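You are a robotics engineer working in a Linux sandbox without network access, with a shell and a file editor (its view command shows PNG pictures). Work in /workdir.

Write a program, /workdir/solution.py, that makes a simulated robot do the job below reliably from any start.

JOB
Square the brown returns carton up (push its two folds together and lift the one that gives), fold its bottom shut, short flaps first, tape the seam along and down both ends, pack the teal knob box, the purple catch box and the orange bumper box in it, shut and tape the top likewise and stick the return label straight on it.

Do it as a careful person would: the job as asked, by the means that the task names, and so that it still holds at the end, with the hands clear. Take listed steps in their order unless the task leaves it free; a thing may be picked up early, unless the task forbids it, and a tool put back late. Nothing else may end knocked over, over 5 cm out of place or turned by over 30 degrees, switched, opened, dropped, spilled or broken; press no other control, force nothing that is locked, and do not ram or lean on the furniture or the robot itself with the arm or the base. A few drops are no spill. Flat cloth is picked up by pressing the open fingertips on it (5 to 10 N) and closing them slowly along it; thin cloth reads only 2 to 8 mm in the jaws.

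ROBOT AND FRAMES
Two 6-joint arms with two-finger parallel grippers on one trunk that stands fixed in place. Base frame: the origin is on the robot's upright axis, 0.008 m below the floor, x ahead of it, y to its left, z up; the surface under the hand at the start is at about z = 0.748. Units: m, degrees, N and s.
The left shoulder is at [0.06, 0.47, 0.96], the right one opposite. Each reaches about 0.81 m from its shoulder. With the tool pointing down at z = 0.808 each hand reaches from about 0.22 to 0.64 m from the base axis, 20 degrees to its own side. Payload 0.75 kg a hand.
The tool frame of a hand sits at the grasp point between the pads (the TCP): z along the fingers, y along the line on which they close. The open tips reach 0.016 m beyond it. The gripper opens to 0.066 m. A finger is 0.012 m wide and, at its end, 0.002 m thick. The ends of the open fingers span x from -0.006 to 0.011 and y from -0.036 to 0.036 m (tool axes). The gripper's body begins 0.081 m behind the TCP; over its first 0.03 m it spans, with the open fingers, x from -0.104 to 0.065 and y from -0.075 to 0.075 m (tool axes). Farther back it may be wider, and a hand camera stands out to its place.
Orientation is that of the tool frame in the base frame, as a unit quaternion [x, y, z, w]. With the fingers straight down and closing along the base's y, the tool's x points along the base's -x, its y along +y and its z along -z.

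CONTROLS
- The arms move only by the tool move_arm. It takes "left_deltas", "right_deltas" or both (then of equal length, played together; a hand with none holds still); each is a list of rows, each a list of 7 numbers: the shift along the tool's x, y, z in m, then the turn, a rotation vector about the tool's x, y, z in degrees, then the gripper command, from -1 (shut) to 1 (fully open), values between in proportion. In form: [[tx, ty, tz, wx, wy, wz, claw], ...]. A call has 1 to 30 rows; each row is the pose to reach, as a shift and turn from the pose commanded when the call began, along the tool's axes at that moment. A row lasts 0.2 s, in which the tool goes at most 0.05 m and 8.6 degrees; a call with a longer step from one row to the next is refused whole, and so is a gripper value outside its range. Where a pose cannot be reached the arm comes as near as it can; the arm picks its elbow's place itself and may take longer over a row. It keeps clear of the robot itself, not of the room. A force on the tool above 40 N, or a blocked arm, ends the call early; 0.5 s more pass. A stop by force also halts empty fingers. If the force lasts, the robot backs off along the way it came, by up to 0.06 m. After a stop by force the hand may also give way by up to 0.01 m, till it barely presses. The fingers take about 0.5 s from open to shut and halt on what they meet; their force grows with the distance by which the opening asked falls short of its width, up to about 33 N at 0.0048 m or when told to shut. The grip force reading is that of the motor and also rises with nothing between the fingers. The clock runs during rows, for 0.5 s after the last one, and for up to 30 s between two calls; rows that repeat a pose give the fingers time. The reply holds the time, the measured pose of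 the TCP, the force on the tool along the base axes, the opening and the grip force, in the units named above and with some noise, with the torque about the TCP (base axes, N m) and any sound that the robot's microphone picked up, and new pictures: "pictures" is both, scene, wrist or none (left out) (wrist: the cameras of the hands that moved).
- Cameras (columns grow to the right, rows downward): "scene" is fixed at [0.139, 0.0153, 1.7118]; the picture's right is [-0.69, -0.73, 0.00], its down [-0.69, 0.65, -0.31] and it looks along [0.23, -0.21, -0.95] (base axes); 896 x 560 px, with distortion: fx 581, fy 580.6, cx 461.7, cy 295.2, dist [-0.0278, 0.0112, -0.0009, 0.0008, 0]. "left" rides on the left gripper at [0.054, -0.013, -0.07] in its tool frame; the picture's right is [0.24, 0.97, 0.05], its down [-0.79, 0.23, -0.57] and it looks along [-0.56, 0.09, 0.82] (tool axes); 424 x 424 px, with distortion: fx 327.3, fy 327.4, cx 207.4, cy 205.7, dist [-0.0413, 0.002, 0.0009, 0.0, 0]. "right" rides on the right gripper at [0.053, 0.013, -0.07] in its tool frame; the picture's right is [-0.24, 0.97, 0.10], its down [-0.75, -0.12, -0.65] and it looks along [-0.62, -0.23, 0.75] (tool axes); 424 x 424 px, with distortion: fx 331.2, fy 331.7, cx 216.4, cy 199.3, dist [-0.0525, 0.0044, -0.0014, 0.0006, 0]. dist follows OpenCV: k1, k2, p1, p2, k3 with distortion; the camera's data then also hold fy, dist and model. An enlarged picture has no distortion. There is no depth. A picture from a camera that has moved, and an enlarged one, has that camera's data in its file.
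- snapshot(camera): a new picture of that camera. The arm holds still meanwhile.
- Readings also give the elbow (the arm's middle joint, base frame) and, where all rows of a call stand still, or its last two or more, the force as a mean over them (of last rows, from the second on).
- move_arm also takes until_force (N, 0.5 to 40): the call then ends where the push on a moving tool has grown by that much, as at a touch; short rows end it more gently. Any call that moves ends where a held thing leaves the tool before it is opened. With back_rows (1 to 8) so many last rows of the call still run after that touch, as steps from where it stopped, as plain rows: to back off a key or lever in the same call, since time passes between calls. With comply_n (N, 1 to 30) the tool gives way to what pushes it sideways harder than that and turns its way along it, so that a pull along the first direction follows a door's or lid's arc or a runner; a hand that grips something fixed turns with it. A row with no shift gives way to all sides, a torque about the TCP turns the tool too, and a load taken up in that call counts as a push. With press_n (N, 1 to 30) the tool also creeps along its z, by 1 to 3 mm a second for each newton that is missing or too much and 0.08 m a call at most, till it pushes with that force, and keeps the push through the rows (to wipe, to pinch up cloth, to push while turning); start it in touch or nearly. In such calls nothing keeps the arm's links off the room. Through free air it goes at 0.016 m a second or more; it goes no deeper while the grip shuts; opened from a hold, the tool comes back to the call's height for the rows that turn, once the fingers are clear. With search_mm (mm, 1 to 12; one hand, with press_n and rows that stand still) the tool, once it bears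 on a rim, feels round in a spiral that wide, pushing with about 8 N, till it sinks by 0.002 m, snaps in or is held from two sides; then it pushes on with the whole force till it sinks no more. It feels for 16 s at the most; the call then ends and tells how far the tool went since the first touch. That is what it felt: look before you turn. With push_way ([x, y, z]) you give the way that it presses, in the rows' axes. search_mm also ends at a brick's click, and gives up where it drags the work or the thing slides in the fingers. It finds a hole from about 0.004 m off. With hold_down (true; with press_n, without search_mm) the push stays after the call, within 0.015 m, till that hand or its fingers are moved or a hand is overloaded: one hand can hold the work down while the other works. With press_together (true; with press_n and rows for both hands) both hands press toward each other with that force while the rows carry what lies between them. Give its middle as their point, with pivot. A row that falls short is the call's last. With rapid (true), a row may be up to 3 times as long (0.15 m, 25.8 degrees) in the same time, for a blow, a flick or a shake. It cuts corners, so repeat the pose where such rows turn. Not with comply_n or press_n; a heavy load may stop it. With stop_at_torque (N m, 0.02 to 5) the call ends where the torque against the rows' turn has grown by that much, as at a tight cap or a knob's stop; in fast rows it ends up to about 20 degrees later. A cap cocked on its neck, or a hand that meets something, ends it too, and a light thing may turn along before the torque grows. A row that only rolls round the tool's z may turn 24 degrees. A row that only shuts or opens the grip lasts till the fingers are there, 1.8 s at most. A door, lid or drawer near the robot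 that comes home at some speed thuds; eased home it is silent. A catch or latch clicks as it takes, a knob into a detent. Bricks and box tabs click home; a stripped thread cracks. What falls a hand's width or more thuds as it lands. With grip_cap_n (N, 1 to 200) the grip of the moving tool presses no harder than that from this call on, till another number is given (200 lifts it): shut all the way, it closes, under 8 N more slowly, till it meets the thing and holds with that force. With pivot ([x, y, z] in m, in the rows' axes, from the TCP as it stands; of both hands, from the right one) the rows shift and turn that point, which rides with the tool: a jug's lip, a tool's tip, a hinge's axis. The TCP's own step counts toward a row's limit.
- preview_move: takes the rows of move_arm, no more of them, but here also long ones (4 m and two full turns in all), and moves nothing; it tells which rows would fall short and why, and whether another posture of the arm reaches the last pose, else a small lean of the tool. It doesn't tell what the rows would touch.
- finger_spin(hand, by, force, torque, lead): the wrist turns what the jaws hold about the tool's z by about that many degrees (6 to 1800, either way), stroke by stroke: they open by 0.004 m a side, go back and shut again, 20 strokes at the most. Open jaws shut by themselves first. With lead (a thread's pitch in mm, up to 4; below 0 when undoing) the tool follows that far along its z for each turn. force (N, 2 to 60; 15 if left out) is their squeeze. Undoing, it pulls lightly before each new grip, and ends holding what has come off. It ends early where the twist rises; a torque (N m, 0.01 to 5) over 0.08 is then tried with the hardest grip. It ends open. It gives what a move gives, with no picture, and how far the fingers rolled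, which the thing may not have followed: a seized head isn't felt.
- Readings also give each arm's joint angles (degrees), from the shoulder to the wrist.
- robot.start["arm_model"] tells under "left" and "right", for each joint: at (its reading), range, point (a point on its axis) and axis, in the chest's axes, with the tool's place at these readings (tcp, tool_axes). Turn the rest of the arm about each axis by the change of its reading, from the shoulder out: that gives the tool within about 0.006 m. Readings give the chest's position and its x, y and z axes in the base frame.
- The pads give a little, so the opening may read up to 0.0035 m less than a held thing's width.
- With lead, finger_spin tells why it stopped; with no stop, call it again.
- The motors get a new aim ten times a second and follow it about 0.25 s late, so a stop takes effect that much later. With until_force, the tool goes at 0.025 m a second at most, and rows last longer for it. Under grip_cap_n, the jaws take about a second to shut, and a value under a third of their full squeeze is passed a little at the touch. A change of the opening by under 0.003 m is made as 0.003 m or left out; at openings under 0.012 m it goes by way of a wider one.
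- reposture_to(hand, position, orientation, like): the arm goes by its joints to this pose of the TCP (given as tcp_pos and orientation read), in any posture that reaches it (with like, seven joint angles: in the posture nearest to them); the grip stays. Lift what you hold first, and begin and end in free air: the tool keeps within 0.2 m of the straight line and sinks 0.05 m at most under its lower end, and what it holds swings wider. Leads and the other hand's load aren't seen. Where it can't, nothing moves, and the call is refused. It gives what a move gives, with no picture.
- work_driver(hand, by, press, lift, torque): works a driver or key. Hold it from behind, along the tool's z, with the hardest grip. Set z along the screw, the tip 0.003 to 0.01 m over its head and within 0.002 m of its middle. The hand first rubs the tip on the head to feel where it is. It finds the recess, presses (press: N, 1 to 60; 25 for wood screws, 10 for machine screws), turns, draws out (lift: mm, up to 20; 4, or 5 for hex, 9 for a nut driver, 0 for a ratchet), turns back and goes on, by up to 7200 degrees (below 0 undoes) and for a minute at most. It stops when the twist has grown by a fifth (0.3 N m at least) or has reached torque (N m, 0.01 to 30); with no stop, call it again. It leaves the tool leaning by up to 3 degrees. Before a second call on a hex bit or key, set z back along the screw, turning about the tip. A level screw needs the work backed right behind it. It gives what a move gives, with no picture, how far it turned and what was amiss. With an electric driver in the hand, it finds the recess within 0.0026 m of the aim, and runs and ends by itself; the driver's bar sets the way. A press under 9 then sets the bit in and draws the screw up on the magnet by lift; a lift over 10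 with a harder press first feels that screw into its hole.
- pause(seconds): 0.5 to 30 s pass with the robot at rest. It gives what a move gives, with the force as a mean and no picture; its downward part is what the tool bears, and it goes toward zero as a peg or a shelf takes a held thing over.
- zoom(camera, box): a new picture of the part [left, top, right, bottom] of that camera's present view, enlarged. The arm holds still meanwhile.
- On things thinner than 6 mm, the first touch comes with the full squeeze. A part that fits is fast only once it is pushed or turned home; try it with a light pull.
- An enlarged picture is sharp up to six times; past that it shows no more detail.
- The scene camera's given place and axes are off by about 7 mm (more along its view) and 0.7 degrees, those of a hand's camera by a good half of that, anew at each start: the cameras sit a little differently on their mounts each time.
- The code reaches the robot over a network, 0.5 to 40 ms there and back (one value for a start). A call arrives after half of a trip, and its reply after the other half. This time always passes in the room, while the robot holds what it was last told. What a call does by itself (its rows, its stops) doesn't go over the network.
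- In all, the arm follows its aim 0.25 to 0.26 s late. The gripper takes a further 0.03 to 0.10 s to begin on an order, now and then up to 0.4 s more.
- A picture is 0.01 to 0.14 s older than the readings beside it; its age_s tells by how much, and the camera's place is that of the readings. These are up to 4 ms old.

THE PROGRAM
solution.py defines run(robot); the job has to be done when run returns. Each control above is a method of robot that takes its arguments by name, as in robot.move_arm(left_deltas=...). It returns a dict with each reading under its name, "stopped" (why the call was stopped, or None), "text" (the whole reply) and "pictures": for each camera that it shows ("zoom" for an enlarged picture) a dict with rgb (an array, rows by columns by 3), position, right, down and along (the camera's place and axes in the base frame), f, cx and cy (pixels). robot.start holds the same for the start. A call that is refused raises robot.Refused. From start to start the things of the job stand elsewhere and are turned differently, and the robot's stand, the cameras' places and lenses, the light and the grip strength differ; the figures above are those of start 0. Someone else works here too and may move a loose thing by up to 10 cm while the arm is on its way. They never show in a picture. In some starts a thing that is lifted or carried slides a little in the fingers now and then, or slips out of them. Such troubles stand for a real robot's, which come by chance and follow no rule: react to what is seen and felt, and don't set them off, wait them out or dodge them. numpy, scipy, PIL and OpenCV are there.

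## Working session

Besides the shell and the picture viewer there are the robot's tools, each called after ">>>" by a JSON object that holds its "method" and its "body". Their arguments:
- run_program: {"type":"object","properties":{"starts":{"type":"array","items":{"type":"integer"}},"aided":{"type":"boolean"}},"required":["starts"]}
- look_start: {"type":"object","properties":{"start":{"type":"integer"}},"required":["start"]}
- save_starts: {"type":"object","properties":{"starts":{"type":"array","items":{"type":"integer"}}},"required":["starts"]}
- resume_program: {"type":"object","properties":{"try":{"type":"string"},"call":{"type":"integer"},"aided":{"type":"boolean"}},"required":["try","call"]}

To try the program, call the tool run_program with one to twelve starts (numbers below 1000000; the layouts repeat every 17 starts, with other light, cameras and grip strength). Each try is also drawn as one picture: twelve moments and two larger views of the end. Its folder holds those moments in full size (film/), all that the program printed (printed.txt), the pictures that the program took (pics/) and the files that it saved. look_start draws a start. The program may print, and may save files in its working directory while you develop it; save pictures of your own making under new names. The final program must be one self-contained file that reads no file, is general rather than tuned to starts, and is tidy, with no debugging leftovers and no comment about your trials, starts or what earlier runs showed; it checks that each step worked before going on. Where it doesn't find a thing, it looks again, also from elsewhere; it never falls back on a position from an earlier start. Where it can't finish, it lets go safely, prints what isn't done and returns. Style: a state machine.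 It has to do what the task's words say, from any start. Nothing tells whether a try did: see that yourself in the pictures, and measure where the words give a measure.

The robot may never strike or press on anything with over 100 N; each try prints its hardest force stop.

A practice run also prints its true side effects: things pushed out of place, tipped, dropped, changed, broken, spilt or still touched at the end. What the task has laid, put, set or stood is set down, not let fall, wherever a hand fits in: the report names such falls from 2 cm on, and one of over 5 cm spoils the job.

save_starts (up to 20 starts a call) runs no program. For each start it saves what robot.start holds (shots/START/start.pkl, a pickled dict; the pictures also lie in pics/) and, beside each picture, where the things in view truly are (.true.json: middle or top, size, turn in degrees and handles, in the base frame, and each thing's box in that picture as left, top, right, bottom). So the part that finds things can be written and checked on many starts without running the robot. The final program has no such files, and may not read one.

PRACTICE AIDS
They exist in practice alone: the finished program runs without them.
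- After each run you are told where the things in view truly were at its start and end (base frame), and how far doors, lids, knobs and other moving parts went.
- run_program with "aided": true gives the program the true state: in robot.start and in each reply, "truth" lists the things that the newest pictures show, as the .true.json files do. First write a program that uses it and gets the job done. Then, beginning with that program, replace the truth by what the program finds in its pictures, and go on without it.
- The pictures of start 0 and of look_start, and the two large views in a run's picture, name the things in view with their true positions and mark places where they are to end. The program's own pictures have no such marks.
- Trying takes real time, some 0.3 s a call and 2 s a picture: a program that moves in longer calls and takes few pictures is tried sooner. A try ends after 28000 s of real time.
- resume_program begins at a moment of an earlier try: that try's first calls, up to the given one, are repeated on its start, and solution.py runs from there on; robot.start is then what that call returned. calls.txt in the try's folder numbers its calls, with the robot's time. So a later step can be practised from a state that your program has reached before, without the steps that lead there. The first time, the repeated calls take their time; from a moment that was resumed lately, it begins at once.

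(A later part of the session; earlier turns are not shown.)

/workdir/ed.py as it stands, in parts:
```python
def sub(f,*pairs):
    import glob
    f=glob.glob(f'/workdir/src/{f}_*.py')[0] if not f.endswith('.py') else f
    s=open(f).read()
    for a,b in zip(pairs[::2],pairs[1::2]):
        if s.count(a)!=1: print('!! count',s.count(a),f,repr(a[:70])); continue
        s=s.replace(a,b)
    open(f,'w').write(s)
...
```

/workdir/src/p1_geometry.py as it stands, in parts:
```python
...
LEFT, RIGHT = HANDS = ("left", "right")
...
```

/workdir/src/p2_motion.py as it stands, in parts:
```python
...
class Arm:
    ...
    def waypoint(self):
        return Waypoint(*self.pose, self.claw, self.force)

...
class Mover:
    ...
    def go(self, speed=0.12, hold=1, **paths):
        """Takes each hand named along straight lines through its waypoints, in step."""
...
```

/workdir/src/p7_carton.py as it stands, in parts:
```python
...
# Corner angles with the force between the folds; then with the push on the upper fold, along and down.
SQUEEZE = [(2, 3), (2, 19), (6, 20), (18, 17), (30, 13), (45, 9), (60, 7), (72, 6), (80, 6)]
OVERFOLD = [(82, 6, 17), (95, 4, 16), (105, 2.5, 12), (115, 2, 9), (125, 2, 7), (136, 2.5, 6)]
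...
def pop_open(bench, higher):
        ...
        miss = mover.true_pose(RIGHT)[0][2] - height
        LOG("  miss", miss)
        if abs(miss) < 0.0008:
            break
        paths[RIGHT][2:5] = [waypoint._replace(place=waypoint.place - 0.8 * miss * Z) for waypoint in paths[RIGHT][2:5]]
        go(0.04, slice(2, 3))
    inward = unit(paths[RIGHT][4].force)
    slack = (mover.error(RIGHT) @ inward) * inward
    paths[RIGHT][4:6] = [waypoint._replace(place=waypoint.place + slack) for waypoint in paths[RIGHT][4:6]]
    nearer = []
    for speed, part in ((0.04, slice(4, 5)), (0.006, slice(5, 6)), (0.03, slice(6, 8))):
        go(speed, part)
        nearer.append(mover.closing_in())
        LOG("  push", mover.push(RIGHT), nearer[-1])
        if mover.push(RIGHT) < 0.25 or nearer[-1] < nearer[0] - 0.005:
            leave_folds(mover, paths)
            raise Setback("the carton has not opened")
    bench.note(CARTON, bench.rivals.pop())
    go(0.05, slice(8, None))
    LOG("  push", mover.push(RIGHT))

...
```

```bash
cd /workdir; cat PP; ./PP '093*' 3 | cut -c1-250
```

```text
#!/usr/bin/env python3
# PP glob: pop attempts: real force estimate (right), readings, outcome
exec(open('/workdir/off.py').read())
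import re,json
for d in sorted(glob.glob('runs/'+sys.argv[1])):
    if not os.path.exists(d+'/kp.txt'): continue
    K={}
    for l in open(d+'/kp.txt'):
        h,qc,qr,f,mo,n=json.loads(l); K[h,n]=(np.array(qc),np.array(qr),np.array(f))
    L=open(d+'/log.txt').read().split('==== STATE ')
    for part in L:
        if not part.startswith('OPEN_UP') or ' miss ' not in part: continue
        tail=part[part.rindex(' miss '):]; o=[]
        for m in list(re.finditer(r'\[(\d+) \d+\] T \[.*?LW=(\d+).* t(\d+)',tail))[:int(sys.argv[2]) if len(sys.argv)>2 else 2]:
            n=int(m[1])-1; n0=n0 if o else n; qc,qr,f=K[RIGHT,n]; p=forward(RIGHT,qr)[0]-SHOULDER[RIGHT]
            o.append(f"P{np.radians(qc[0]-qr[0]-0.13)*70/p[0]:.0f} f{np.linalg.norm(K[LEFT,n][2]):.0f}/{np.linalg.norm(f):.0f} LW{m[2]}"+(f" t{m[3]}" if m[3]!='0' else ''))
        if o: print(d[5:].replace('start',''),f"r{p[0]:.2f} pitch{math.degrees(math.asin(-forward(RIGHT,K[RIGHT,n0][1])[1][2,2])):.0f}/{math.degrees(math.asin(-forward(LEFT,K[LEFT,n0][1])[1][2,2])):.0f} {K[LEFT,n0][2].round().astype(int)}",*o,sep='; ')
093_301; r0.34 pitch68/52 [-6 19 17]; P21 f26/22 LW2; P22 f23/24 LW7; P10 f9/9 LW30
093_302; r0.35 pitch59/61 [-8 18 16]; P19 f25/20 LW3; P19 f27/21 LW7; P8 f13/8 LW30
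093_303; r0.33 pitch78/63 [-7 17 16]; P16 f24/17 LW2; P17 f19/18 LW6; P7 f12/9 LW30
093_304; r0.27 pitch77/63 [-8 27 18]; P22 f33/24 LW2; P23 f31/24 LW6; P10 f12/10 LW30
093_306; r0.35 pitch60/64 [-11  27  20]; P22 f35/26 LW4; P23 f32/27 LW8; P11 f9/14 LW31
093_307; r0.36 pitch77/61 [-10  21  15]; P18 f28/20 LW2; P19 f17/20 LW7; P9 f14/10 LW31
093_308; r0.38 pitch77/61 [-10  14  17]; P17 f24/21 LW2; P-0 f14/7 LW2
093_308; r0.38 pitch69/61 [-9 16 16]; P18 f24/19 LW2; P18 f21/17 LW7; P10 f10/9 LW31
093_309; r0.29 pitch76/62 [-9 20 19]; P21 f29/21 LW2; P22 f27/21 LW6; P14 f12/14 LW22 t3
093_312; r0.23 pitch76/60 [-7 24 19]; P24 f31/27 LW2; P25 f25/24 LW7; P8 f11/9 LW30
093_314; r0.37 pitch79/62 [-3 11 12]; P20 f17/21 LW2; P20 f17/18 LW7; P9 f10/9 LW31
093_315; r0.26 pitch77/64 [-4 17 17]; P20 f25/19 LW2; P21 f25/20 LW6; P15 f12/16 LW2 t11
093_315; r0.25 pitch77/64 [-8 23 20]; P18 f31/20 LW2; P19 f32/20 LW2 t2; P14 f12/14 LW7 t9
093_315; r0.24 pitch60/65 [-10  29  23]; P23 f38/27 LW3
093_315; r0.25 pitch68/65 [-9 27 23]; P20 f37/20 LW2; P20 f29/21 LW7; P7 f15/8 LW30
093_316; r0.34 pitch61/52 [-5 16 14]; P15 f22/19 LW3; P16 f17/17 LW8; P5 f18/9 LW27 t1
```

```bash
cd /workdir; cat > _e.py <<'E'
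from ed import *
sub('p7','(6, 20), (18, 17), (30, 13),','(6, 20), (14, 19), (30, 13),',
'''    paths[RIGHT][4:6] = [waypoint._replace(place=waypoint.place + slack) for waypoint in paths[RIGHT][4:6]]''',
'''    paths[RIGHT][4:7] = [waypoint._replace(place=waypoint.place + slack) for waypoint in paths[RIGHT][4:7]]''',
'''    for speed, part in ((0.04, slice(4, 5)), (0.006, slice(5, 6)), (0.03, slice(6, 8))):
        go(speed, part)
''','''    for index, speed in enumerate((0.04, 0.006, 0.012, 0.03), 4):
        go(speed, slice(index, index + 1))
''')
E
./B DONE; grep -n "SQUEEZE = \|patches" src/p*.py | cut -c1-150; ./DRY "[0,13]"; rm -f runs/0[0-8]*/state_*.pkl; df -h . | tail -1
```

```text
built
src/p5_things.py:75:def colour_patches(rgb, hue, allowed):
src/p5_things.py:76:    """Masks round the middles of the clearest box-sized patches of a hue."""
src/p5_things.py:120:        areas = colour_patches(plan.rgb[::2, ::2], self.hue, allowed) if self.hue else [allowed]
src/p7_carton.py:7:SQUEEZE = [(2, 3), (2, 19), (6, 20), (14, 19), (30, 13), (45, 9), (60, 7), (72, 6), (80, 6)]
src/p9_tape.py:253:def missing_strokes(bench, taping, patches):
src/p9_tape.py:257:    After two patches, an end that is taped most of the way down will do.
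src/p9_tape.py:267:                if (patches < 2 or up > END_SPOTS[-1]) and looks_bare(carton, views, along, up)]

 0  1029 cpu 12 
 13 PACK [] 16 CREASE_SHORT ['r: q3 89 q2=30@6 purpl 2@6b4'] 0 TAPE ['l: q3 62 q2=55@3 orang 3@3b0'] 1  1117 cpu 49 
/dev/vda        252G   26G   56G  32% /
```

```bash
cd /workdir; ls runs | tail -3; tail -3 solution.py | cut -c1-100
```

```text
093_start314
093_start315
093_start316
        state = job.advance(state)
    LOG('TODO', job.to_do)
def print(*a): LOG('PRINT', *a)
```

>>> {"method": "run_program", "body": {"starts": [301,312,215,246,302,315,407,412,413,415], "aided": true}}

```text
start 301: the program ran to its end; ended at 1484 s after 803 calls; force stops 0; side effects: none; picture: runs/094_start301/film.png
truly, at the start (base frame, m): brown returns carton middle [0.362, -0.17, 0.744], turned -81.0 degrees; teal knob box middle [0.317, 0.003, 0.76], turned -27.0 degrees; brown returns carton inside top [0.318, -0.177, 0.82], turned -81.0 degrees; purple catch box middle [0.426, 0.005, 0.759], turned 91.0 degrees; orange bumper box middle [0.33, 0.119, 0.757], turned -157.0 degrees; return label middle [0.581, 0.072, 0.817], turned -84.0 degrees; door panel middle [0.326, 0.207, 0.757], turned 4.0 degrees; brown returns carton left wall middle [0.356, -0.135, 0.75], turned to 2.0 degrees (shut 90.0, open 0.0); brown returns carton back wall middle [0.386, -0.318, 0.753], turned to 178.0 degrees (shut 90.0, open 0.0); brown returns carton left bottom flap middle [0.273, -0.149, 0.75], turned to 0.0 degrees (shut 90.0, open 0.0); brown returns carton front bottom flap middle [0.274, -0.184, 0.744], turned to 0.0 degrees (shut 90.0, open 0.0); brown returns carton left top flap middle [0.44, -0.121, 0.75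], turned to 0.0 degrees (shut 90.0, open 0.0); brown returns carton front top flap middle [0.45, -0.155, 0.744], turned to 0.0 degrees (shut 90.0, open 0.0); brown returns carton back bottom flap middle [0.298, -0.332, 0.753], turned to 0.0 degrees (shut 90.0, open 0.0); brown returns carton back top flap middle [0.474, -0.303, 0.753], turned to 0.0 degrees (shut 90.0, open 0.0); door panel middle [0.474, 0.215, 0.757], turned 15.0 degrees
truly, at the end (base frame, m): brown returns carton middle [0.405, -0.116, 0.794], turned -37.0 degrees; return label middle [0.375, -0.151, 0.847], turned -128.0 degrees; locking bar middle [0.28, 0.501, 0.751], turned -91.0 degrees; plain stile middle [0.429, 0.314, 0.752], turned -176.0 degrees; red tape gun middle [0.466, -0.514, 0.771], turned -6.0 degrees; door panel middle [0.326, 0.207, 0.757], turned 4.0 degrees; door panel middle [0.474, 0.215, 0.757], turned 15.0 degrees; brown returns carton back wall middle [0.311, -0.238, 0.794], turned to 89.6 degrees (shut 90.0, open 0.0)
truly, parts that move: brown returns carton left wall turns from 90 (shut) to 0 (open) degrees: 2 at the start, 2 to 135 on the way, 90.4 at the end; brown returns carton back wall turns from 90 (shut) to 0 (open) degrees: 178 at the start, 45 to 178 on the way, 89.6 at the end; brown returns carton left bottom flap turns from 90 (shut) to 0 (open) degrees: 0 at the start, 0 to 154.3 on the way, 89.7 at the end; brown returns carton front bottom flap turns from 90 (shut) to 0 (open) degrees: 0 at the start, -0.7 to 90.5 on the way, 90 at the end; brown returns carton left top flap turns from 90 (shut) to 0 (open) degrees: 0 at the start, -1.7 to 155.6 on the way, 89.9 at the end; brown returns carton front top flap turns from 90 (shut) to 0 (open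) degrees: 0 at the start, -1.9 to 90.8 on the way, 90 at the end; brown returns carton back bottom flap turns from 90 (shut) to 0 (open) degrees: 0 at the start, -3.5 to 90.5 on the way, 90 at the end; brown returns carton back top flap turns from 90 (shut) to 0 (open) degrees: 0 at the start, -2.7 to 90.5 on the way, 90.2 at the end

start 312: the program ran to its end; ended at 1372 s after 725 calls; force stops 0; side effects: none; picture: runs/094_start312/film.png
truly, at the start (base frame, m): brown returns carton middle [0.324, -0.192, 0.738], turned -87.0 degrees; teal knob box middle [0.315, 0.145, 0.754], turned 77.0 degrees; brown returns carton inside top [0.28, -0.194, 0.815], turned -87.0 degrees; purple catch box middle [0.397, 0.051, 0.753], turned 78.0 degrees; orange bumper box middle [0.281, 0.025, 0.751], turned -21.0 degrees; return label middle [0.514, 0.051, 0.812], turned -90.0 degrees; brown returns carton back top flap middle [0.421, -0.337, 0.747], turned to 0.0 degrees (shut 90.0, open 0.0); carton leaflet middle [0.657, -0.272, 0.869], turned -94.0 degrees; brown returns carton back wall middle [0.332, -0.341, 0.747], turned to 178.0 degrees (shut 90.0, open 0.0); red tape gun middle [0.345, -0.519, 0.765], turned -9.0 degrees; brown returns carton front top flap middle [0.413, -0.187, 0.738], turned to 0.0 degrees (shut 90.0, open 0.0); label feeder middle [0.54, 0.051, 0.774], turned -90.0 degrees; brown returns carton left top flap middle [0.408, -0.152, 0.745], turned to 0.0 degrees (shut 90.0, open 0.0); brown returns carton back bottom flap middle [0.243, -0.346, 0.747], turned to 0.0 degrees (shut 90.0, open 0.0); door panel middle [0.449, 0.227, 0.751], turned -8.0 degrees; brown returns carton left wall middle [0.323, -0.157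, 0.745], turned to 2.0 degrees (shut 90.0, open 0.0)
truly, at the end (base frame, m): brown returns carton middle [0.443, -0.108, 0.789], turned -38.0 degrees; return label middle [0.411, -0.143, 0.841], turned -130.0 degrees; red tape gun middle [0.346, -0.508, 0.765], turned -3.0 degrees; locking bar middle [0.365, 0.572, 0.746], turned -98.0 degrees; plain stile middle [0.429, 0.338, 0.747], turned 175.0 degrees; door panel middle [0.311, 0.254, 0.751], turned -9.0 degrees; brown returns carton back wall middle [0.349, -0.229, 0.789], turned to 90.1 degrees (shut 90.0, open 0.0); door panel middle [0.449, 0.227, 0.751], turned -8.0 degrees; brown returns carton back top flap middle [0.372, -0.199, 0.839], turned to 90.5 degrees (shut 90.0, open 0.0); brown returns carton right top flap middle [0.454, -0.214, 0.833], turned to 93.5 degrees (shut 90.0, open 0.0)
truly, parts that move: brown returns carton back top flap turns from 90 (shut) to 0 (open) degrees: 0 at the start, -3 to 90.6 on the way, 90.5 at the end; brown returns carton back wall turns from 90 (shut) to 0 (open) degrees: 178 at the start, 45 to 178 on the way, 90.1 at the end; brown returns carton front top flap turns from 90 (shut) to 0 (open) degrees: 0 at the start, -1.4 to 91 on the way, 90.5 at the end; brown returns carton left top flap turns from 90 (shut) to 0 (open) degrees: 0 at the start, -0.1 to 163 on the way, 93 at the end; brown returns carton back bottom flap turns from 90 (shut) to 0 (open) degrees: 0 at the start, -7.3 to 90.6 on the way, 90 at the end; brown returns carton left wall turns from 90 (shut) to 0 (open) degrees: 2 at the start, 2 to 135 on the way, 89.9 at the end; brown returns carton left bottom flap turns from 90 (shut) to 0 (open) degrees: 0 at the start, -0.8 to 157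 on the way, 89.7 at the end; brown returns carton front bottom flap turns from 90 (shut) to 0 (open) degrees: 0 at the start, -1.1 to 90.7 on the way, 90 at the end

start 215: the program ran to its end; ended at 1328 s after 676 calls; force stops 0; side effects: none; picture: runs/094_start215/film.png
truly, at the start (base frame, m): brown returns carton middle [0.408, -0.138, 0.744], turned -84.0 degrees; teal knob box middle [0.297, 0.094, 0.76], turned 6.0 degrees; brown returns carton inside top [0.364, -0.143, 0.821], turned -84.0 degrees; purple catch box middle [0.41, 0.083, 0.759], turned -66.0 degrees; orange bumper box middle [0.362, 0.172, 0.757], turned 0.0 degrees; return label middle [0.521, 0.112, 0.817], turned -82.0 degrees; door panel middle [0.331, 0.259, 0.757], turned -4.0 degrees; door panel middle [0.459, 0.253, 0.757], turned 7.0 degrees; label feeder middle [0.547, 0.115, 0.78], turned -82.0 degrees; brown returns carton left bottom flap middle [0.32, -0.112, 0.75], turned to 0.0 degrees (shut 90.0, open 0.0); brown returns carton front bottom flap middle [0.32, -0.148, 0.744], turned to 0.0 degrees (shut 90.0, open 0.0); brown returns carton left wall middle [0.404, -0.103, 0.75], turned to 2.0 degrees (shut 90.0, open 0.0); brown returns carton back bottom flap middle [0.335, -0.297, 0.753], turned to 0.0 degrees (shut 90.0, open 0.0); plain stile middle [0.408, 0.373, 0.752], turned 177.0 degrees; brown returns carton left top flap middle [0.489, -0.095, 0.75], turned to 0.0 degrees (shut 90.0, open 0.0); brown returns carton back wall middle [0.424, -0.287, 0.753], turned to 178.0 degrees (shut 90.0, open 0.0)
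truly, at the end (base frame, m): brown returns carton middle [0.416, -0.106, 0.794], turned -34.0 degrees; purple catch box middle [0.359, -0.138, 0.765], turned 55.0 degrees; return label middle [0.385, -0.145, 0.847], turned -125.0 degrees; plain stile middle [0.408, 0.373, 0.752], turned 177.0 degrees; locking bar middle [0.345, 0.625, 0.751], turned -87.0 degrees; door panel middle [0.331, 0.259, 0.757], turned -4.0 degrees; door panel middle [0.459, 0.253, 0.757], turned 7.0 degrees
truly, parts that move: brown returns carton left bottom flap turns from 90 (shut) to 0 (open) degrees: 0 at the start, 0 to 163 on the way, 89.7 at the end; brown returns carton front bottom flap turns from 90 (shut) to 0 (open) degrees: 0 at the start, 0 to 90.6 on the way, 90 at the end; brown returns carton left wall turns from 90 (shut) to 0 (open) degrees: 2 at the start, 2 to 135 on the way, 89.7 at the end; brown returns carton back bottom flap turns from 90 (shut) to 0 (open) degrees: 0 at the start, -3.7 to 90.6 on the way, 90 at the end; brown returns carton left top flap turns from 90 (shut) to 0 (open) degrees: 0 at the start, 0 to 158.5 on the way, 90 at the end; brown returns carton back wall turns from 90 (shut) to 0 (open) degrees: 178 at the start, 45 to 178 on the way, 90.3 at the end; brown returns carton right bottom flap turns from 90 (shut) to 0 (open) degrees: -0 at the start, -0.2 to 163.2 on the way, 89.7 at the end; brown returns carton right wall turns from 90 (shut) to 0 (open) degrees: 2 at the start, 2 to 135 on the way, 89.7 at the end

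start 246: the program ran to its end; ended at 1083 s after 643 calls; force stops 0; side effects: none; picture: runs/094_start246/film.png
truly, at the start (base frame, m): brown returns carton middle [0.425, -0.079, 0.751], turned -82.0 degrees; teal knob box middle [0.298, 0.102, 0.768], turned -127.0 degrees; brown returns carton inside top [0.381, -0.084, 0.828], turned -82.0 degrees; purple catch box middle [0.426, 0.172, 0.767], turned 122.0 degrees; orange bumper box middle [0.327, 0.226, 0.765], turned 44.0 degrees; return label middle [0.551, 0.173, 0.824], turned -88.0 degrees; brown returns carton left bottom flap middle [0.336, -0.055, 0.757], turned to 0.0 degrees (shut 90.0, open 0.0); brown returns carton front bottom flap middle [0.337, -0.09, 0.751], turned to 0.0 degrees (shut 90.0, open 0.0); brown returns carton left wall middle [0.421, -0.044, 0.757], turned to 2.0 degrees (shut 90.0, open 0.0); brown returns carton back bottom flap middle [0.357, -0.239, 0.76], turned to 0.0 degrees (shut 90.0, open 0.0); brown returns carton back wall middle [0.445, -0.227, 0.76], turned to 178.0 degrees (shut 90.0, open 0.0); brown returns carton left top flap middle [0.505, -0.033, 0.757], turned to 0.0 degrees (shut 90.0, open 0.0); brown returns carton front top flap middle [0.513, -0.067, 0.751], turned to 0.0 degrees (shut 90.0, open 0.0); door panel middle [0.325, 0.322, 0.764], turned -1.0 degrees; brown returns carton back top flap middle [0.533, -0.215, 0.76], turned to 0.0 degrees (shut 90.0, open 0.0); door panel middle [0.472, 0.317, 0.764], turned 8.0 degrees
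truly, at the end (base frame, m): brown returns carton middle [0.405, -0.11, 0.801], turned -35.0 degrees; teal knob box middle [0.334, 0.138, 0.776], turned -110.0 degrees; brown returns carton inside top [0.361, -0.173, 0.757], turned -35.0 degrees; purple catch box middle [0.427, 0.188, 0.767], turned 152.0 degrees; orange bumper box middle [0.327, 0.226, 0.765], turned 44.0 degrees; return label middle [0.551, 0.173, 0.824], turned -88.0 degrees; door panel middle [0.325, 0.322, 0.764], turned -1.0 degrees; plain stile middle [0.429, 0.44, 0.759], turned -179.0 degrees; brown returns carton back top flap middle [0.315, -0.234, 0.89], turned to 0.2 degrees (shut 90.0, open 0.0); red tape gun middle [0.417, -0.405, 0.778], turned -13.0 degrees; locking bar middle [0.287, 0.696, 0.758], turned -86.0 degrees; door panel middle [0.472, 0.317, 0.764], turned 8.0 degrees; brown returns carton right top flap middle [0.452, -0.236, 0.886], turned to 0.5 degrees (shut 90.0, open 0.0); brown returns carton back wall middle [0.315, -0.234, 0.801], turned to 89.0 degrees (shut 90.0, open 0.0); brown returns carton right wall middle [0.452, -0.236, 0.801], turned to 91.0 degrees (shut 90.0, open 0.0)
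truly, parts that move: brown returns carton left bottom flap turns from 90 (shut) to 0 (open) degrees: 0 at the start, 0 to 164.1 on the way, 91.2 at the end; brown returns carton front bottom flap turns from 90 (shut) to 0 (open) degrees: 0 at the start, -2.3 to 90.5 on the way, 90.3 at the end; brown returns carton left wall turns from 90 (shut) to 0 (open) degrees: 2 at the start, 2 to 135 on the way, 91 at the end; brown returns carton back bottom flap turns from 90 (shut) to 0 (open) degrees: 0 at the start, -4.6 to 90.6 on the way, 90.4 at the end; brown returns carton back wall turns from 90 (shut) to 0 (open) degrees: 178 at the start, 45 to 178 on the way, 89 at the end; brown returns carton left top flap turns from 90 (shut) to 0 (open) degrees: 0 at the start, 0 to 2 on the way, 1.1 at the end; brown returns carton front top flap turns from 90 (shut) to 0 (open) degrees: 0 at the start, -7.4 to 7.2 on the way, 1 at the end; brown returns carton back top flap turns from 90 (shut) to 0 (open) degrees: 0 at the start, -8.1 to 11.9 on the way, 0.2 at the end

start 302: the program ran to its end; ended at 1502 s after 773 calls; force stops 0; side effects: none; picture: runs/094_start302/film.png
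truly, at the start (base frame, m): brown returns carton middle [0.429, -0.13, 0.74], turned -95.0 degrees; teal knob box middle [0.383, 0.149, 0.757], turned -165.0 degrees; brown returns carton inside top [0.385, -0.127, 0.816], turned -95.0 degrees; purple catch box middle [0.495, 0.078, 0.756], turned -95.0 degrees; orange bumper box middle [0.374, 0.044, 0.754], turned 146.0 degrees; return label middle [0.609, 0.075, 0.813], turned -86.0 degrees; door panel middle [0.387, 0.247, 0.753], turned 9.0 degrees; brown returns carton left bottom flap middle [0.348, -0.088, 0.746], turned to 0.0 degrees (shut 90.0, open 0.0); brown returns carton back wall middle [0.417, -0.28, 0.749], turned to 178.0 degrees (shut 90.0, open 0.0); brown returns carton back bottom flap middle [0.328, -0.272, 0.749], turned to 0.0 degrees (shut 90.0, open 0.0); brown returns carton left wall middle [0.432, -0.096, 0.746], turned to 2.0 degrees (shut 90.0, open 0.0); brown returns carton back top flap middle [0.505, -0.287, 0.749], turned to 0.0 degrees (shut 90.0, open 0.0); brown returns carton front bottom flap middle [0.341, -0.123, 0.74], turned to 0.0 degrees (shut 90.0, open 0.0); door panel middle [0.528, 0.264, 0.753], turned 4.0 degrees; brown returns carton front top flap middle [0.518, -0.138, 0.74], turned to 0.0 degrees (shut 90.0, open 0.0); brown returns carton left top flap middle [0.517, -0.103, 0.746], turned to 0.0 degrees (shut 90.0, open 0.0)
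truly, at the end (base frame, m): brown returns carton middle [0.491, -0.086, 0.79], turned -41.0 degrees; return label middle [0.459, -0.122, 0.843], turned -132.0 degrees; locking bar middle [0.372, 0.664, 0.747], turned -101.0 degrees; red tape gun middle [0.492, -0.488, 0.767], turned 50.0 degrees; door panel middle [0.387, 0.247, 0.753], turned 9.0 degrees; plain stile middle [0.508, 0.356, 0.747], turned 179.0 degrees; door panel middle [0.528, 0.264, 0.753], turned 4.0 degrees; brown returns carton back wall middle [0.392, -0.204, 0.79], turned to 91.6 degrees (shut 90.0, open 0.0); brown returns carton back top flap middle [0.418, -0.175, 0.841], turned to 90.4 degrees (shut 90.0, open 0.0)
truly, parts that move: brown returns carton left bottom flap turns from 90 (shut) to 0 (open) degrees: 0 at the start, -0.1 to 129 on the way, 89.7 at the end; brown returns carton back wall turns from 90 (shut) to 0 (open) degrees: 178 at the start, 45 to 178 on the way, 91.6 at the end; brown returns carton back bottom flap turns from 90 (shut) to 0 (open) degrees: 0 at the start, -5 to 90.3 on the way, 90 at the end; brown returns carton left wall turns from 90 (shut) to 0 (open) degrees: 2 at the start, 2 to 135 on the way, 88.4 at the end; brown returns carton back top flap turns from 90 (shut) to 0 (open) degrees: 0 at the start, -7.9 to 90.6 on the way, 90.4 at the end; brown returns carton front bottom flap turns from 90 (shut) to 0 (open) degrees: 0 at the start, -2.4 to 91 on the way, 90 at the end; brown returns carton front top flap turns from 90 (shut) to 0 (open) degrees: 0 at the start, -5.2 to 90.7 on the way, 90.4 at the end; brown returns carton left top flap turns from 90 (shut) to 0 (open) degrees: 0 at the start, -5.3 to 153.8 on the way, 91.7 at the end

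start 315: the program ran to its end; ended at 1368 s after 721 calls; force stops 0; side effects: none; picture: runs/094_start315/film.png
truly, at the start (base frame, m): brown returns carton middle [0.319, -0.143, 0.752], turned -79.0 degrees; teal knob box middle [0.265, 0.038, 0.768], turned 31.0 degrees; brown returns carton inside top [0.275, -0.151, 0.828], turned -79.0 degrees; purple catch box middle [0.44, 0.148, 0.767], turned -107.0 degrees; orange bumper box middle [0.31, 0.184, 0.765], turned -117.0 degrees; return label middle [0.561, 0.104, 0.825], turned -99.0 degrees; brown returns carton left wall middle [0.312, -0.109, 0.758], turned to 2.0 degrees (shut 90.0, open 0.0); brown returns carton left top flap middle [0.396, -0.093, 0.758], turned to 0.0 degrees (shut 90.0, open 0.0); brown returns carton left bottom flap middle [0.229, -0.124, 0.758], turned to 0.0 degrees (shut 90.0, open 0.0); brown returns carton front top flap middle [0.406, -0.126, 0.752], turned to 0.0 degrees (shut 90.0, open 0.0); brown returns carton front bottom flap middle [0.232, -0.16, 0.752], turned to 0.0 degrees (shut 90.0, open 0.0); brown returns carton back wall middle [0.347, -0.29, 0.761], turned to 178.0 degrees (shut 90.0, open 0.0); brown returns carton back top flap middle [0.434, -0.274, 0.761], turned to 0.0 degrees (shut 90.0, open 0.0); brown returns carton back bottom flap middle [0.26, -0.307, 0.761], turned to 0.0 degrees (shut 90.0, open 0.0); door panel middle [0.321, 0.315, 0.765], turned -19.0 degrees; label feeder middle [0.587, 0.1, 0.787], turned -99.0 degrees
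truly, at the end (base frame, m): brown returns carton middle [0.404, -0.102, 0.802], turned -35.0 degrees; return label middle [0.378, -0.14, 0.855], turned -126.0 degrees; red tape gun middle [0.385, -0.488, 0.779], turned 32.0 degrees; door panel middle [0.321, 0.315, 0.765], turned -19.0 degrees; locking bar middle [0.339, 0.676, 0.76], turned -101.0 degrees; plain stile middle [0.472, 0.406, 0.759], turned 163.0 degrees; brown returns carton back wall middle [0.319, -0.23, 0.802], turned to 91.1 degrees (shut 90.0, open 0.0); brown returns carton back top flap middle [0.341, -0.199, 0.853], turned to 90.5 degrees (shut 90.0, open 0.0); door panel middle [0.487, 0.284, 0.765], turned -31.0 degrees; brown returns carton right top flap middle [0.422, -0.209, 0.847], turned to 93.7 degrees (shut 90.0, open 0.0); brown returns carton right wall middle [0.453, -0.23, 0.802], turned to 88.9 degrees (shut 90.0, open 0.0)
truly, parts that move: brown returns carton left wall turns from 90 (shut) to 0 (open) degrees: 2 at the start, 2 to 135 on the way, 88.9 at the end; brown returns carton left top flap turns from 90 (shut) to 0 (open) degrees: 0 at the start, -1.9 to 163.7 on the way, 93.2 at the end; brown returns carton left bottom flap turns from 90 (shut) to 0 (open) degrees: 0 at the start, 0 to 154.4 on the way, 89.7 at the end; brown returns carton front top flap turns from 90 (shut) to 0 (open) degrees: 0 at the start, -2.6 to 90.8 on the way, 90.3 at the end; brown returns carton front bottom flap turns from 90 (shut) to 0 (open) degrees: 0 at the start, -10.6 to 90.5 on the way, 90 at the end; brown returns carton back wall turns from 90 (shut) to 0 (open) degrees: 178 at the start, 45 to 178 on the way, 91.1 at the end; brown returns carton back top flap turns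 from 90 (shut) to 0 (open) degrees: 0 at the start, -3 to 90.6 on the way, 90.5 at the end; brown returns carton back bottom flap turns from 90 (shut) to 0 (open) degrees: 0 at the start, -12.1 to 90.5 on the way, 90 at the end

start 407: the program ran to its end; ended at 1364 s after 727 calls; force stops 0; side effects: none; picture: runs/094_start407/film.png
truly, at the start (base frame, m): brown returns carton middle [0.386, -0.131, 0.734], turned -92.0 degrees; teal knob box middle [0.36, 0.196, 0.751], turned -174.0 degrees; brown returns carton inside top [0.341, -0.129, 0.81], turned -92.0 degrees; purple catch box middle [0.487, 0.065, 0.75], turned -75.0 degrees; orange bumper box middle [0.358, 0.101, 0.748], turned -2.0 degrees; return label middle [0.621, 0.108, 0.807], turned -99.0 degrees; brown returns carton back top flap middle [0.47, -0.283, 0.743], turned to 0.0 degrees (shut 90.0, open 0.0); brown returns carton back wall middle [0.381, -0.281, 0.743], turned to 178.0 degrees (shut 90.0, open 0.0); brown returns carton back bottom flap middle [0.293, -0.278, 0.743], turned to 0.0 degrees (shut 90.0, open 0.0); brown returns carton front top flap middle [0.475, -0.133, 0.734], turned to 0.0 degrees (shut 90.0, open 0.0); door panel middle [0.386, 0.292, 0.747], turned -2.0 degrees; brown returns carton left top flap middle [0.472, -0.098, 0.74], turned to 0.0 degrees (shut 90.0, open 0.0); red tape gun middle [0.463, -0.461, 0.761], turned -4.0 degrees; brown returns carton left wall middle [0.387, -0.096, 0.74], turned to 2.0 degrees (shut 90.0, open 0.0); brown returns carton front bottom flap middle [0.297, -0.128, 0.734], turned to 0.0 degrees (shut 90.0, open 0.0); brown returns carton left bottom flap middle [0.302, -0.093, 0.74], turned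 to 0.0 degrees (shut 90.0, open 0.0)
truly, at the end (base frame, m): brown returns carton middle [0.426, -0.105, 0.784], turned -37.0 degrees; return label middle [0.396, -0.139, 0.837], turned -130.0 degrees; locking bar middle [0.374, 0.612, 0.742], turned -87.0 degrees; door panel middle [0.386, 0.292, 0.747], turned -2.0 degrees; red tape gun middle [0.466, -0.46, 0.761], turned -3.0 degrees; plain stile middle [0.5, 0.387, 0.741], turned 178.0 degrees; brown returns carton back wall middle [0.334, -0.228, 0.784], turned to 90.5 degrees (shut 90.0, open 0.0); brown returns carton back top flap middle [0.357, -0.198, 0.835], turned to 90.3 degrees (shut 90.0, open 0.0); brown returns carton right top flap middle [0.438, -0.212, 0.829], turned to 92.7 degrees (shut 90.0, open 0.0); door panel middle [0.556, 0.287, 0.747], turned -14.0 degrees
truly, parts that move: brown returns carton back top flap turns from 90 (shut) to 0 (open) degrees: 0 at the start, -3.2 to 90.6 on the way, 90.3 at the end; brown returns carton back wall turns from 90 (shut) to 0 (open) degrees: 178 at the start, 45 to 178 on the way, 90.5 at the end; brown returns carton back bottom flap turns from 90 (shut) to 0 (open) degrees: 0 at the start, -8.8 to 90.6 on the way, 90 at the end; brown returns carton front top flap turns from 90 (shut) to 0 (open) degrees: 0 at the start, -0.2 to 90.8 on the way, 89.9 at the end; brown returns carton left top flap turns from 90 (shut) to 0 (open) degrees: 0 at the start, -1.9 to 156.9 on the way, 90.4 at the end; brown returns carton left wall turns from 90 (shut) to 0 (open) degrees: 2 at the start, 2 to 135 on the way, 89.5 at the end; brown returns carton front bottom flap turns from 90 (shut) to 0 (open) degrees: 0 at the start, 0 to 90.7 on the way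, 90 at the end; brown returns carton left bottom flap turns from 90 (shut) to 0 (open) degrees: 0 at the start, 0 to 160.4 on the way, 89.7 at the end

start 412: the program ran to its end; ended at 1264 s after 654 calls; force stops 0; side effects: none; picture: runs/094_start412/film.png
truly, at the start (base frame, m): brown returns carton middle [0.31, -0.05, 0.745], turned -73.0 degrees; teal knob box middle [0.284, 0.172, 0.763], turned 9.0 degrees; brown returns carton inside top [0.268, -0.064, 0.822], turned -73.0 degrees; purple catch box middle [0.388, 0.172, 0.762], turned 98.0 degrees; orange bumper box middle [0.332, 0.28, 0.76], turned -87.0 degrees; return label middle [0.512, 0.198, 0.819], turned -79.0 degrees; brown returns carton left wall middle [0.3, -0.017, 0.752], turned to 2.0 degrees (shut 90.0, open 0.0); brown returns carton front top flap middle [0.395, -0.023, 0.745], turned to 0.0 degrees (shut 90.0, open 0.0); brown returns carton left top flap middle [0.381, 0.009, 0.752], turned to 0.0 degrees (shut 90.0, open 0.0); brown returns carton back wall middle [0.355, -0.193, 0.754], turned to 178.0 degrees (shut 90.0, open 0.0); brown returns carton left bottom flap middle [0.219, -0.042, 0.752], turned to 0.0 degrees (shut 90.0, open 0.0); brown returns carton front bottom flap middle [0.226, -0.077, 0.745], turned to 0.0 degrees (shut 90.0, open 0.0); brown returns carton back top flap middle [0.44, -0.166, 0.754], turned to 0.0 degrees (shut 90.0, open 0.0); brown returns carton back bottom flap middle [0.271, -0.22, 0.754], turned to 0.0 degrees (shut 90.0, open 0.0); label feeder middle [0.537, 0.203, 0.781], turned -79.0 degrees; door panel middle [0.284, 0.373, 0.758], turned -9.0 degrees
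truly, at the end (base frame, m): brown returns carton middle [0.422, -0.086, 0.796], turned -34.0 degrees; return label middle [0.395, -0.123, 0.848], turned -125.0 degrees; door panel middle [0.284, 0.373, 0.758], turned -9.0 degrees; plain stile middle [0.403, 0.462, 0.753], turned 180.0 degrees; door panel middle [0.434, 0.365, 0.758], turned 14.0 degrees; red tape gun middle [0.38, -0.412, 0.772], turned 36.0 degrees; locking bar middle [0.254, 0.692, 0.753], turned -80.0 degrees; press-in hinge middle [0.547, 0.386, 0.784], turned -58.0 degrees; brown returns carton back wall middle [0.339, -0.215, 0.796], turned to 91.0 degrees (shut 90.0, open 0.0); brown returns carton back top flap middle [0.36, -0.183, 0.846], turned to 90.3 degrees (shut 90.0, open 0.0); brown returns carton right top flap middle [0.441, -0.192, 0.84], turned to 93.3 degrees (shut 90.0, open 0.0)
truly, parts that move: brown returns carton left wall turns from 90 (shut) to 0 (open) degrees: 2 at the start, 2 to 135 on the way, 89 at the end; brown returns carton front top flap turns from 90 (shut) to 0 (open) degrees: 0 at the start, -1.4 to 90.6 on the way, 90.1 at the end; brown returns carton left top flap turns from 90 (shut) to 0 (open) degrees: 0 at the start, -3.2 to 136.6 on the way, 90 at the end; brown returns carton back wall turns from 90 (shut) to 0 (open) degrees: 178 at the start, 45 to 178 on the way, 91 at the end; brown returns carton left bottom flap turns from 90 (shut) to 0 (open) degrees: 0 at the start, 0 to 164.2 on the way, 89.7 at the end; brown returns carton front bottom flap turns from 90 (shut) to 0 (open) degrees: 0 at the start, 0 to 90.8 on the way, 90 at the end; brown returns carton back top flap turns from 90 (shut) to 0 (open) degrees: 0 at the start, -2.5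 to 90.8 on the way, 90.3 at the end; brown returns carton back bottom flap turns from 90 (shut) to 0 (open) degrees: 0 at the start, -3.3 to 90.7 on the way, 90 at the end

start 413: the program ran to its end; ended at 1625 s after 876 calls; force stops 0; side effects: purple catch box was let fall 2 cm into its place; picture: runs/094_start413/film.png
truly, at the start (base frame, m): brown returns carton middle [0.453, -0.269, 0.737], turned -94.0 degrees; teal knob box middle [0.331, -0.033, 0.754], turned -3.0 degrees; brown returns carton inside top [0.409, -0.266, 0.814], turned -94.0 degrees; purple catch box middle [0.469, 0.028, 0.753], turned 57.0 degrees; orange bumper box middle [0.331, 0.08, 0.751], turned 60.0 degrees; return label middle [0.586, -0.016, 0.81], turned -82.0 degrees; brown returns carton back bottom flap middle [0.354, -0.412, 0.746], turned to 0.0 degrees (shut 90.0, open 0.0); brown returns carton front bottom flap middle [0.365, -0.262, 0.737], turned to 0.0 degrees (shut 90.0, open 0.0); brown returns carton left bottom flap middle [0.371, -0.228, 0.743], turned to 0.0 degrees (shut 90.0, open 0.0); door panel middle [0.372, 0.176, 0.75], turned -17.0 degrees; brown returns carton back wall middle [0.442, -0.418, 0.746], turned to 178.0 degrees (shut 90.0, open 0.0); brown returns carton left wall middle [0.456, -0.234, 0.743], turned to 2.0 degrees (shut 90.0, open 0.0); door panel middle [0.515, 0.164, 0.75], turned -5.0 degrees; brown returns carton back top flap middle [0.531, -0.425, 0.746], turned to 0.0 degrees (shut 90.0, open 0.0); brown returns carton front top flap middle [0.542, -0.275, 0.737], turned to 0.0 degrees (shut 90.0, open 0.0); brown returns carton left top flap middle [0.54, -0.24, 0.743], turned to 0.0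 degrees (shut 90.0, open 0.0)
truly, at the end (base frame, m): brown returns carton middle [0.42, -0.1, 0.787], turned -36.0 degrees; return label middle [0.392, -0.136, 0.84], turned -127.0 degrees; locking bar middle [0.365, 0.486, 0.744], turned -103.0 degrees; red tape gun middle [0.435, -0.623, 0.764], turned 28.0 degrees; plain stile middle [0.499, 0.266, 0.744], turned 175.0 degrees; door panel middle [0.372, 0.176, 0.75], turned -17.0 degrees
truly, parts that move: brown returns carton back bottom flap turns from 90 (shut) to 0 (open) degrees: 0 at the start, -4.7 to 90.5 on the way, 90 at the end; brown returns carton front bottom flap turns from 90 (shut) to 0 (open) degrees: 0 at the start, 0 to 90.5 on the way, 90 at the end; brown returns carton left bottom flap turns from 90 (shut) to 0 (open) degrees: 0 at the start, 0 to 157.6 on the way, 89.7 at the end; brown returns carton back wall turns from 90 (shut) to 0 (open) degrees: 178 at the start, 45 to 178 on the way, 91.3 at the end; brown returns carton left wall turns from 90 (shut) to 0 (open) degrees: 2 at the start, 2 to 135 on the way, 88.7 at the end; brown returns carton back top flap turns from 90 (shut) to 0 (open) degrees: 0 at the start, -2.4 to 90.5 on the way, 90.1 at the end; brown returns carton front top flap turns from 90 (shut) to 0 (open) degrees: 0 at the start, -2.4 to 90.6 on the way, 90.2 at the end; brown returns carton left top flap turns from 90 (shut) to 0 (open) degrees: 0 at the start, -4.2 to 136.3 on the way, 89.9 at the end

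start 415: the program ran to its end; ended at 1248 s after 731 calls; force stops 6, the hardest at 57 N; side effects: none; picture: runs/094_start415/film.png
truly, at the start (base frame, m): brown returns carton middle [0.413, -0.122, 0.738], turned -74.0 degrees; teal knob box middle [0.402, 0.063, 0.754], turned 118.0 degrees; brown returns carton inside top [0.371, -0.135, 0.815], turned -74.0 degrees; purple catch box middle [0.505, 0.095, 0.753], turned -105.0 degrees; orange bumper box middle [0.451, 0.188, 0.751], turned -95.0 degrees; return label middle [0.665, 0.141, 0.812], turned -98.0 degrees; brown returns carton left bottom flap middle [0.322, -0.113, 0.745], turned to 0.0 degrees (shut 90.0, open 0.0); brown returns carton front bottom flap middle [0.328, -0.148, 0.738], turned to 0.0 degrees (shut 90.0, open 0.0); brown returns carton left wall middle [0.403, -0.089, 0.745], turned to 2.0 degrees (shut 90.0, open 0.0); brown returns carton back bottom flap middle [0.371, -0.291, 0.747], turned to 0.0 degrees (shut 90.0, open 0.0); door panel middle [0.425, 0.292, 0.752], turned -2.0 degrees; brown returns carton back wall middle [0.456, -0.266, 0.747], turned to 178.0 degrees (shut 90.0, open 0.0); brown returns carton left top flap middle [0.485, -0.065, 0.745], turned to 0.0 degrees (shut 90.0, open 0.0); brown returns carton front top flap middle [0.499, -0.097, 0.738], turned to 0.0 degrees (shut 90.0, open 0.0); brown returns carton back top flap middle [0.541, -0.241, 0.747], turned to 0.0 degrees (shut 90.0, open 0.0); door panel middle [0.57, 0.275, 0.752], turned -16.0 degrees
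truly, at the end (base frame, m): brown returns carton middle [0.451, -0.106, 0.789], turned -41.0 degrees; teal knob box middle [0.443, -0.162, 0.761], turned 50.0 degrees; purple catch box middle [0.391, -0.13, 0.76], turned -131.0 degrees; orange bumper box middle [0.421, -0.143, 0.792], turned -130.0 degrees; return label middle [0.665, 0.141, 0.812], turned -98.0 degrees; brown returns carton back top flap middle [0.355, -0.223, 0.878], turned to 1.7 degrees (shut 90.0, open 0.0); brown returns carton right top flap middle [0.486, -0.238, 0.874], turned to 1.3 degrees (shut 90.0, open 0.0); red tape gun middle [0.489, -0.476, 0.765], turned 44.0 degrees; brown returns carton back wall middle [0.354, -0.224, 0.789], turned to 91.9 degrees (shut 90.0, open 0.0); door panel middle [0.425, 0.292, 0.752], turned -2.0 degrees; brown returns carton right wall middle [0.487, -0.239, 0.789], turned to 88.1 degrees (shut 90.0, open 0.0); brown returns carton left top flap middle [0.318, -0.091, 0.874], turned to -1.4 degrees (shut 90.0, open 0.0); brown returns carton back bottom flap middle [0.379, -0.196, 0.738], turned to 90.1 degrees (shut 90.0, open 0.0); brown returns carton right bottom flap middle [0.457, -0.214, 0.742], turned to 89.8 degrees (shut 90.0, open 0.0); brown returns carton front top flap middle [0.45, -0.107, 0.878], turned to 3.2 degrees (shut 90.0, open 0.0)
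truly, parts that move: brown returns carton left bottom flap turns from 90 (shut) to 0 (open) degrees: 0 at the start, -0.4 to 163.2 on the way, 89.8 at the end; brown returns carton front bottom flap turns from 90 (shut) to 0 (open) degrees: 0 at the start, -2.2 to 90.5 on the way, 90.1 at the end; brown returns carton left wall turns from 90 (shut) to 0 (open) degrees: 2 at the start, 2 to 135 on the way, 88.1 at the end; brown returns carton back bottom flap turns from 90 (shut) to 0 (open) degrees: 0 at the start, -7.6 to 90.4 on the way, 90.1 at the end; brown returns carton back wall turns from 90 (shut) to 0 (open) degrees: 178 at the start, 45 to 178 on the way, 91.9 at the end; brown returns carton left top flap turns from 90 (shut) to 0 (open) degrees: 0 at the start, -1.4 to 0 on the way, -1.4 at the end; brown returns carton front top flap turns from 90 (shut) to 0 (open) degrees: 0 at the start, -1.6 to 4.9 on the way, 3.2 at the end; brown returns carton back top flap turns from 90 (shut) to 0 (open) degrees: 0 at the start, -2.8 to 8.2 on the way, 1.7 at the end
```

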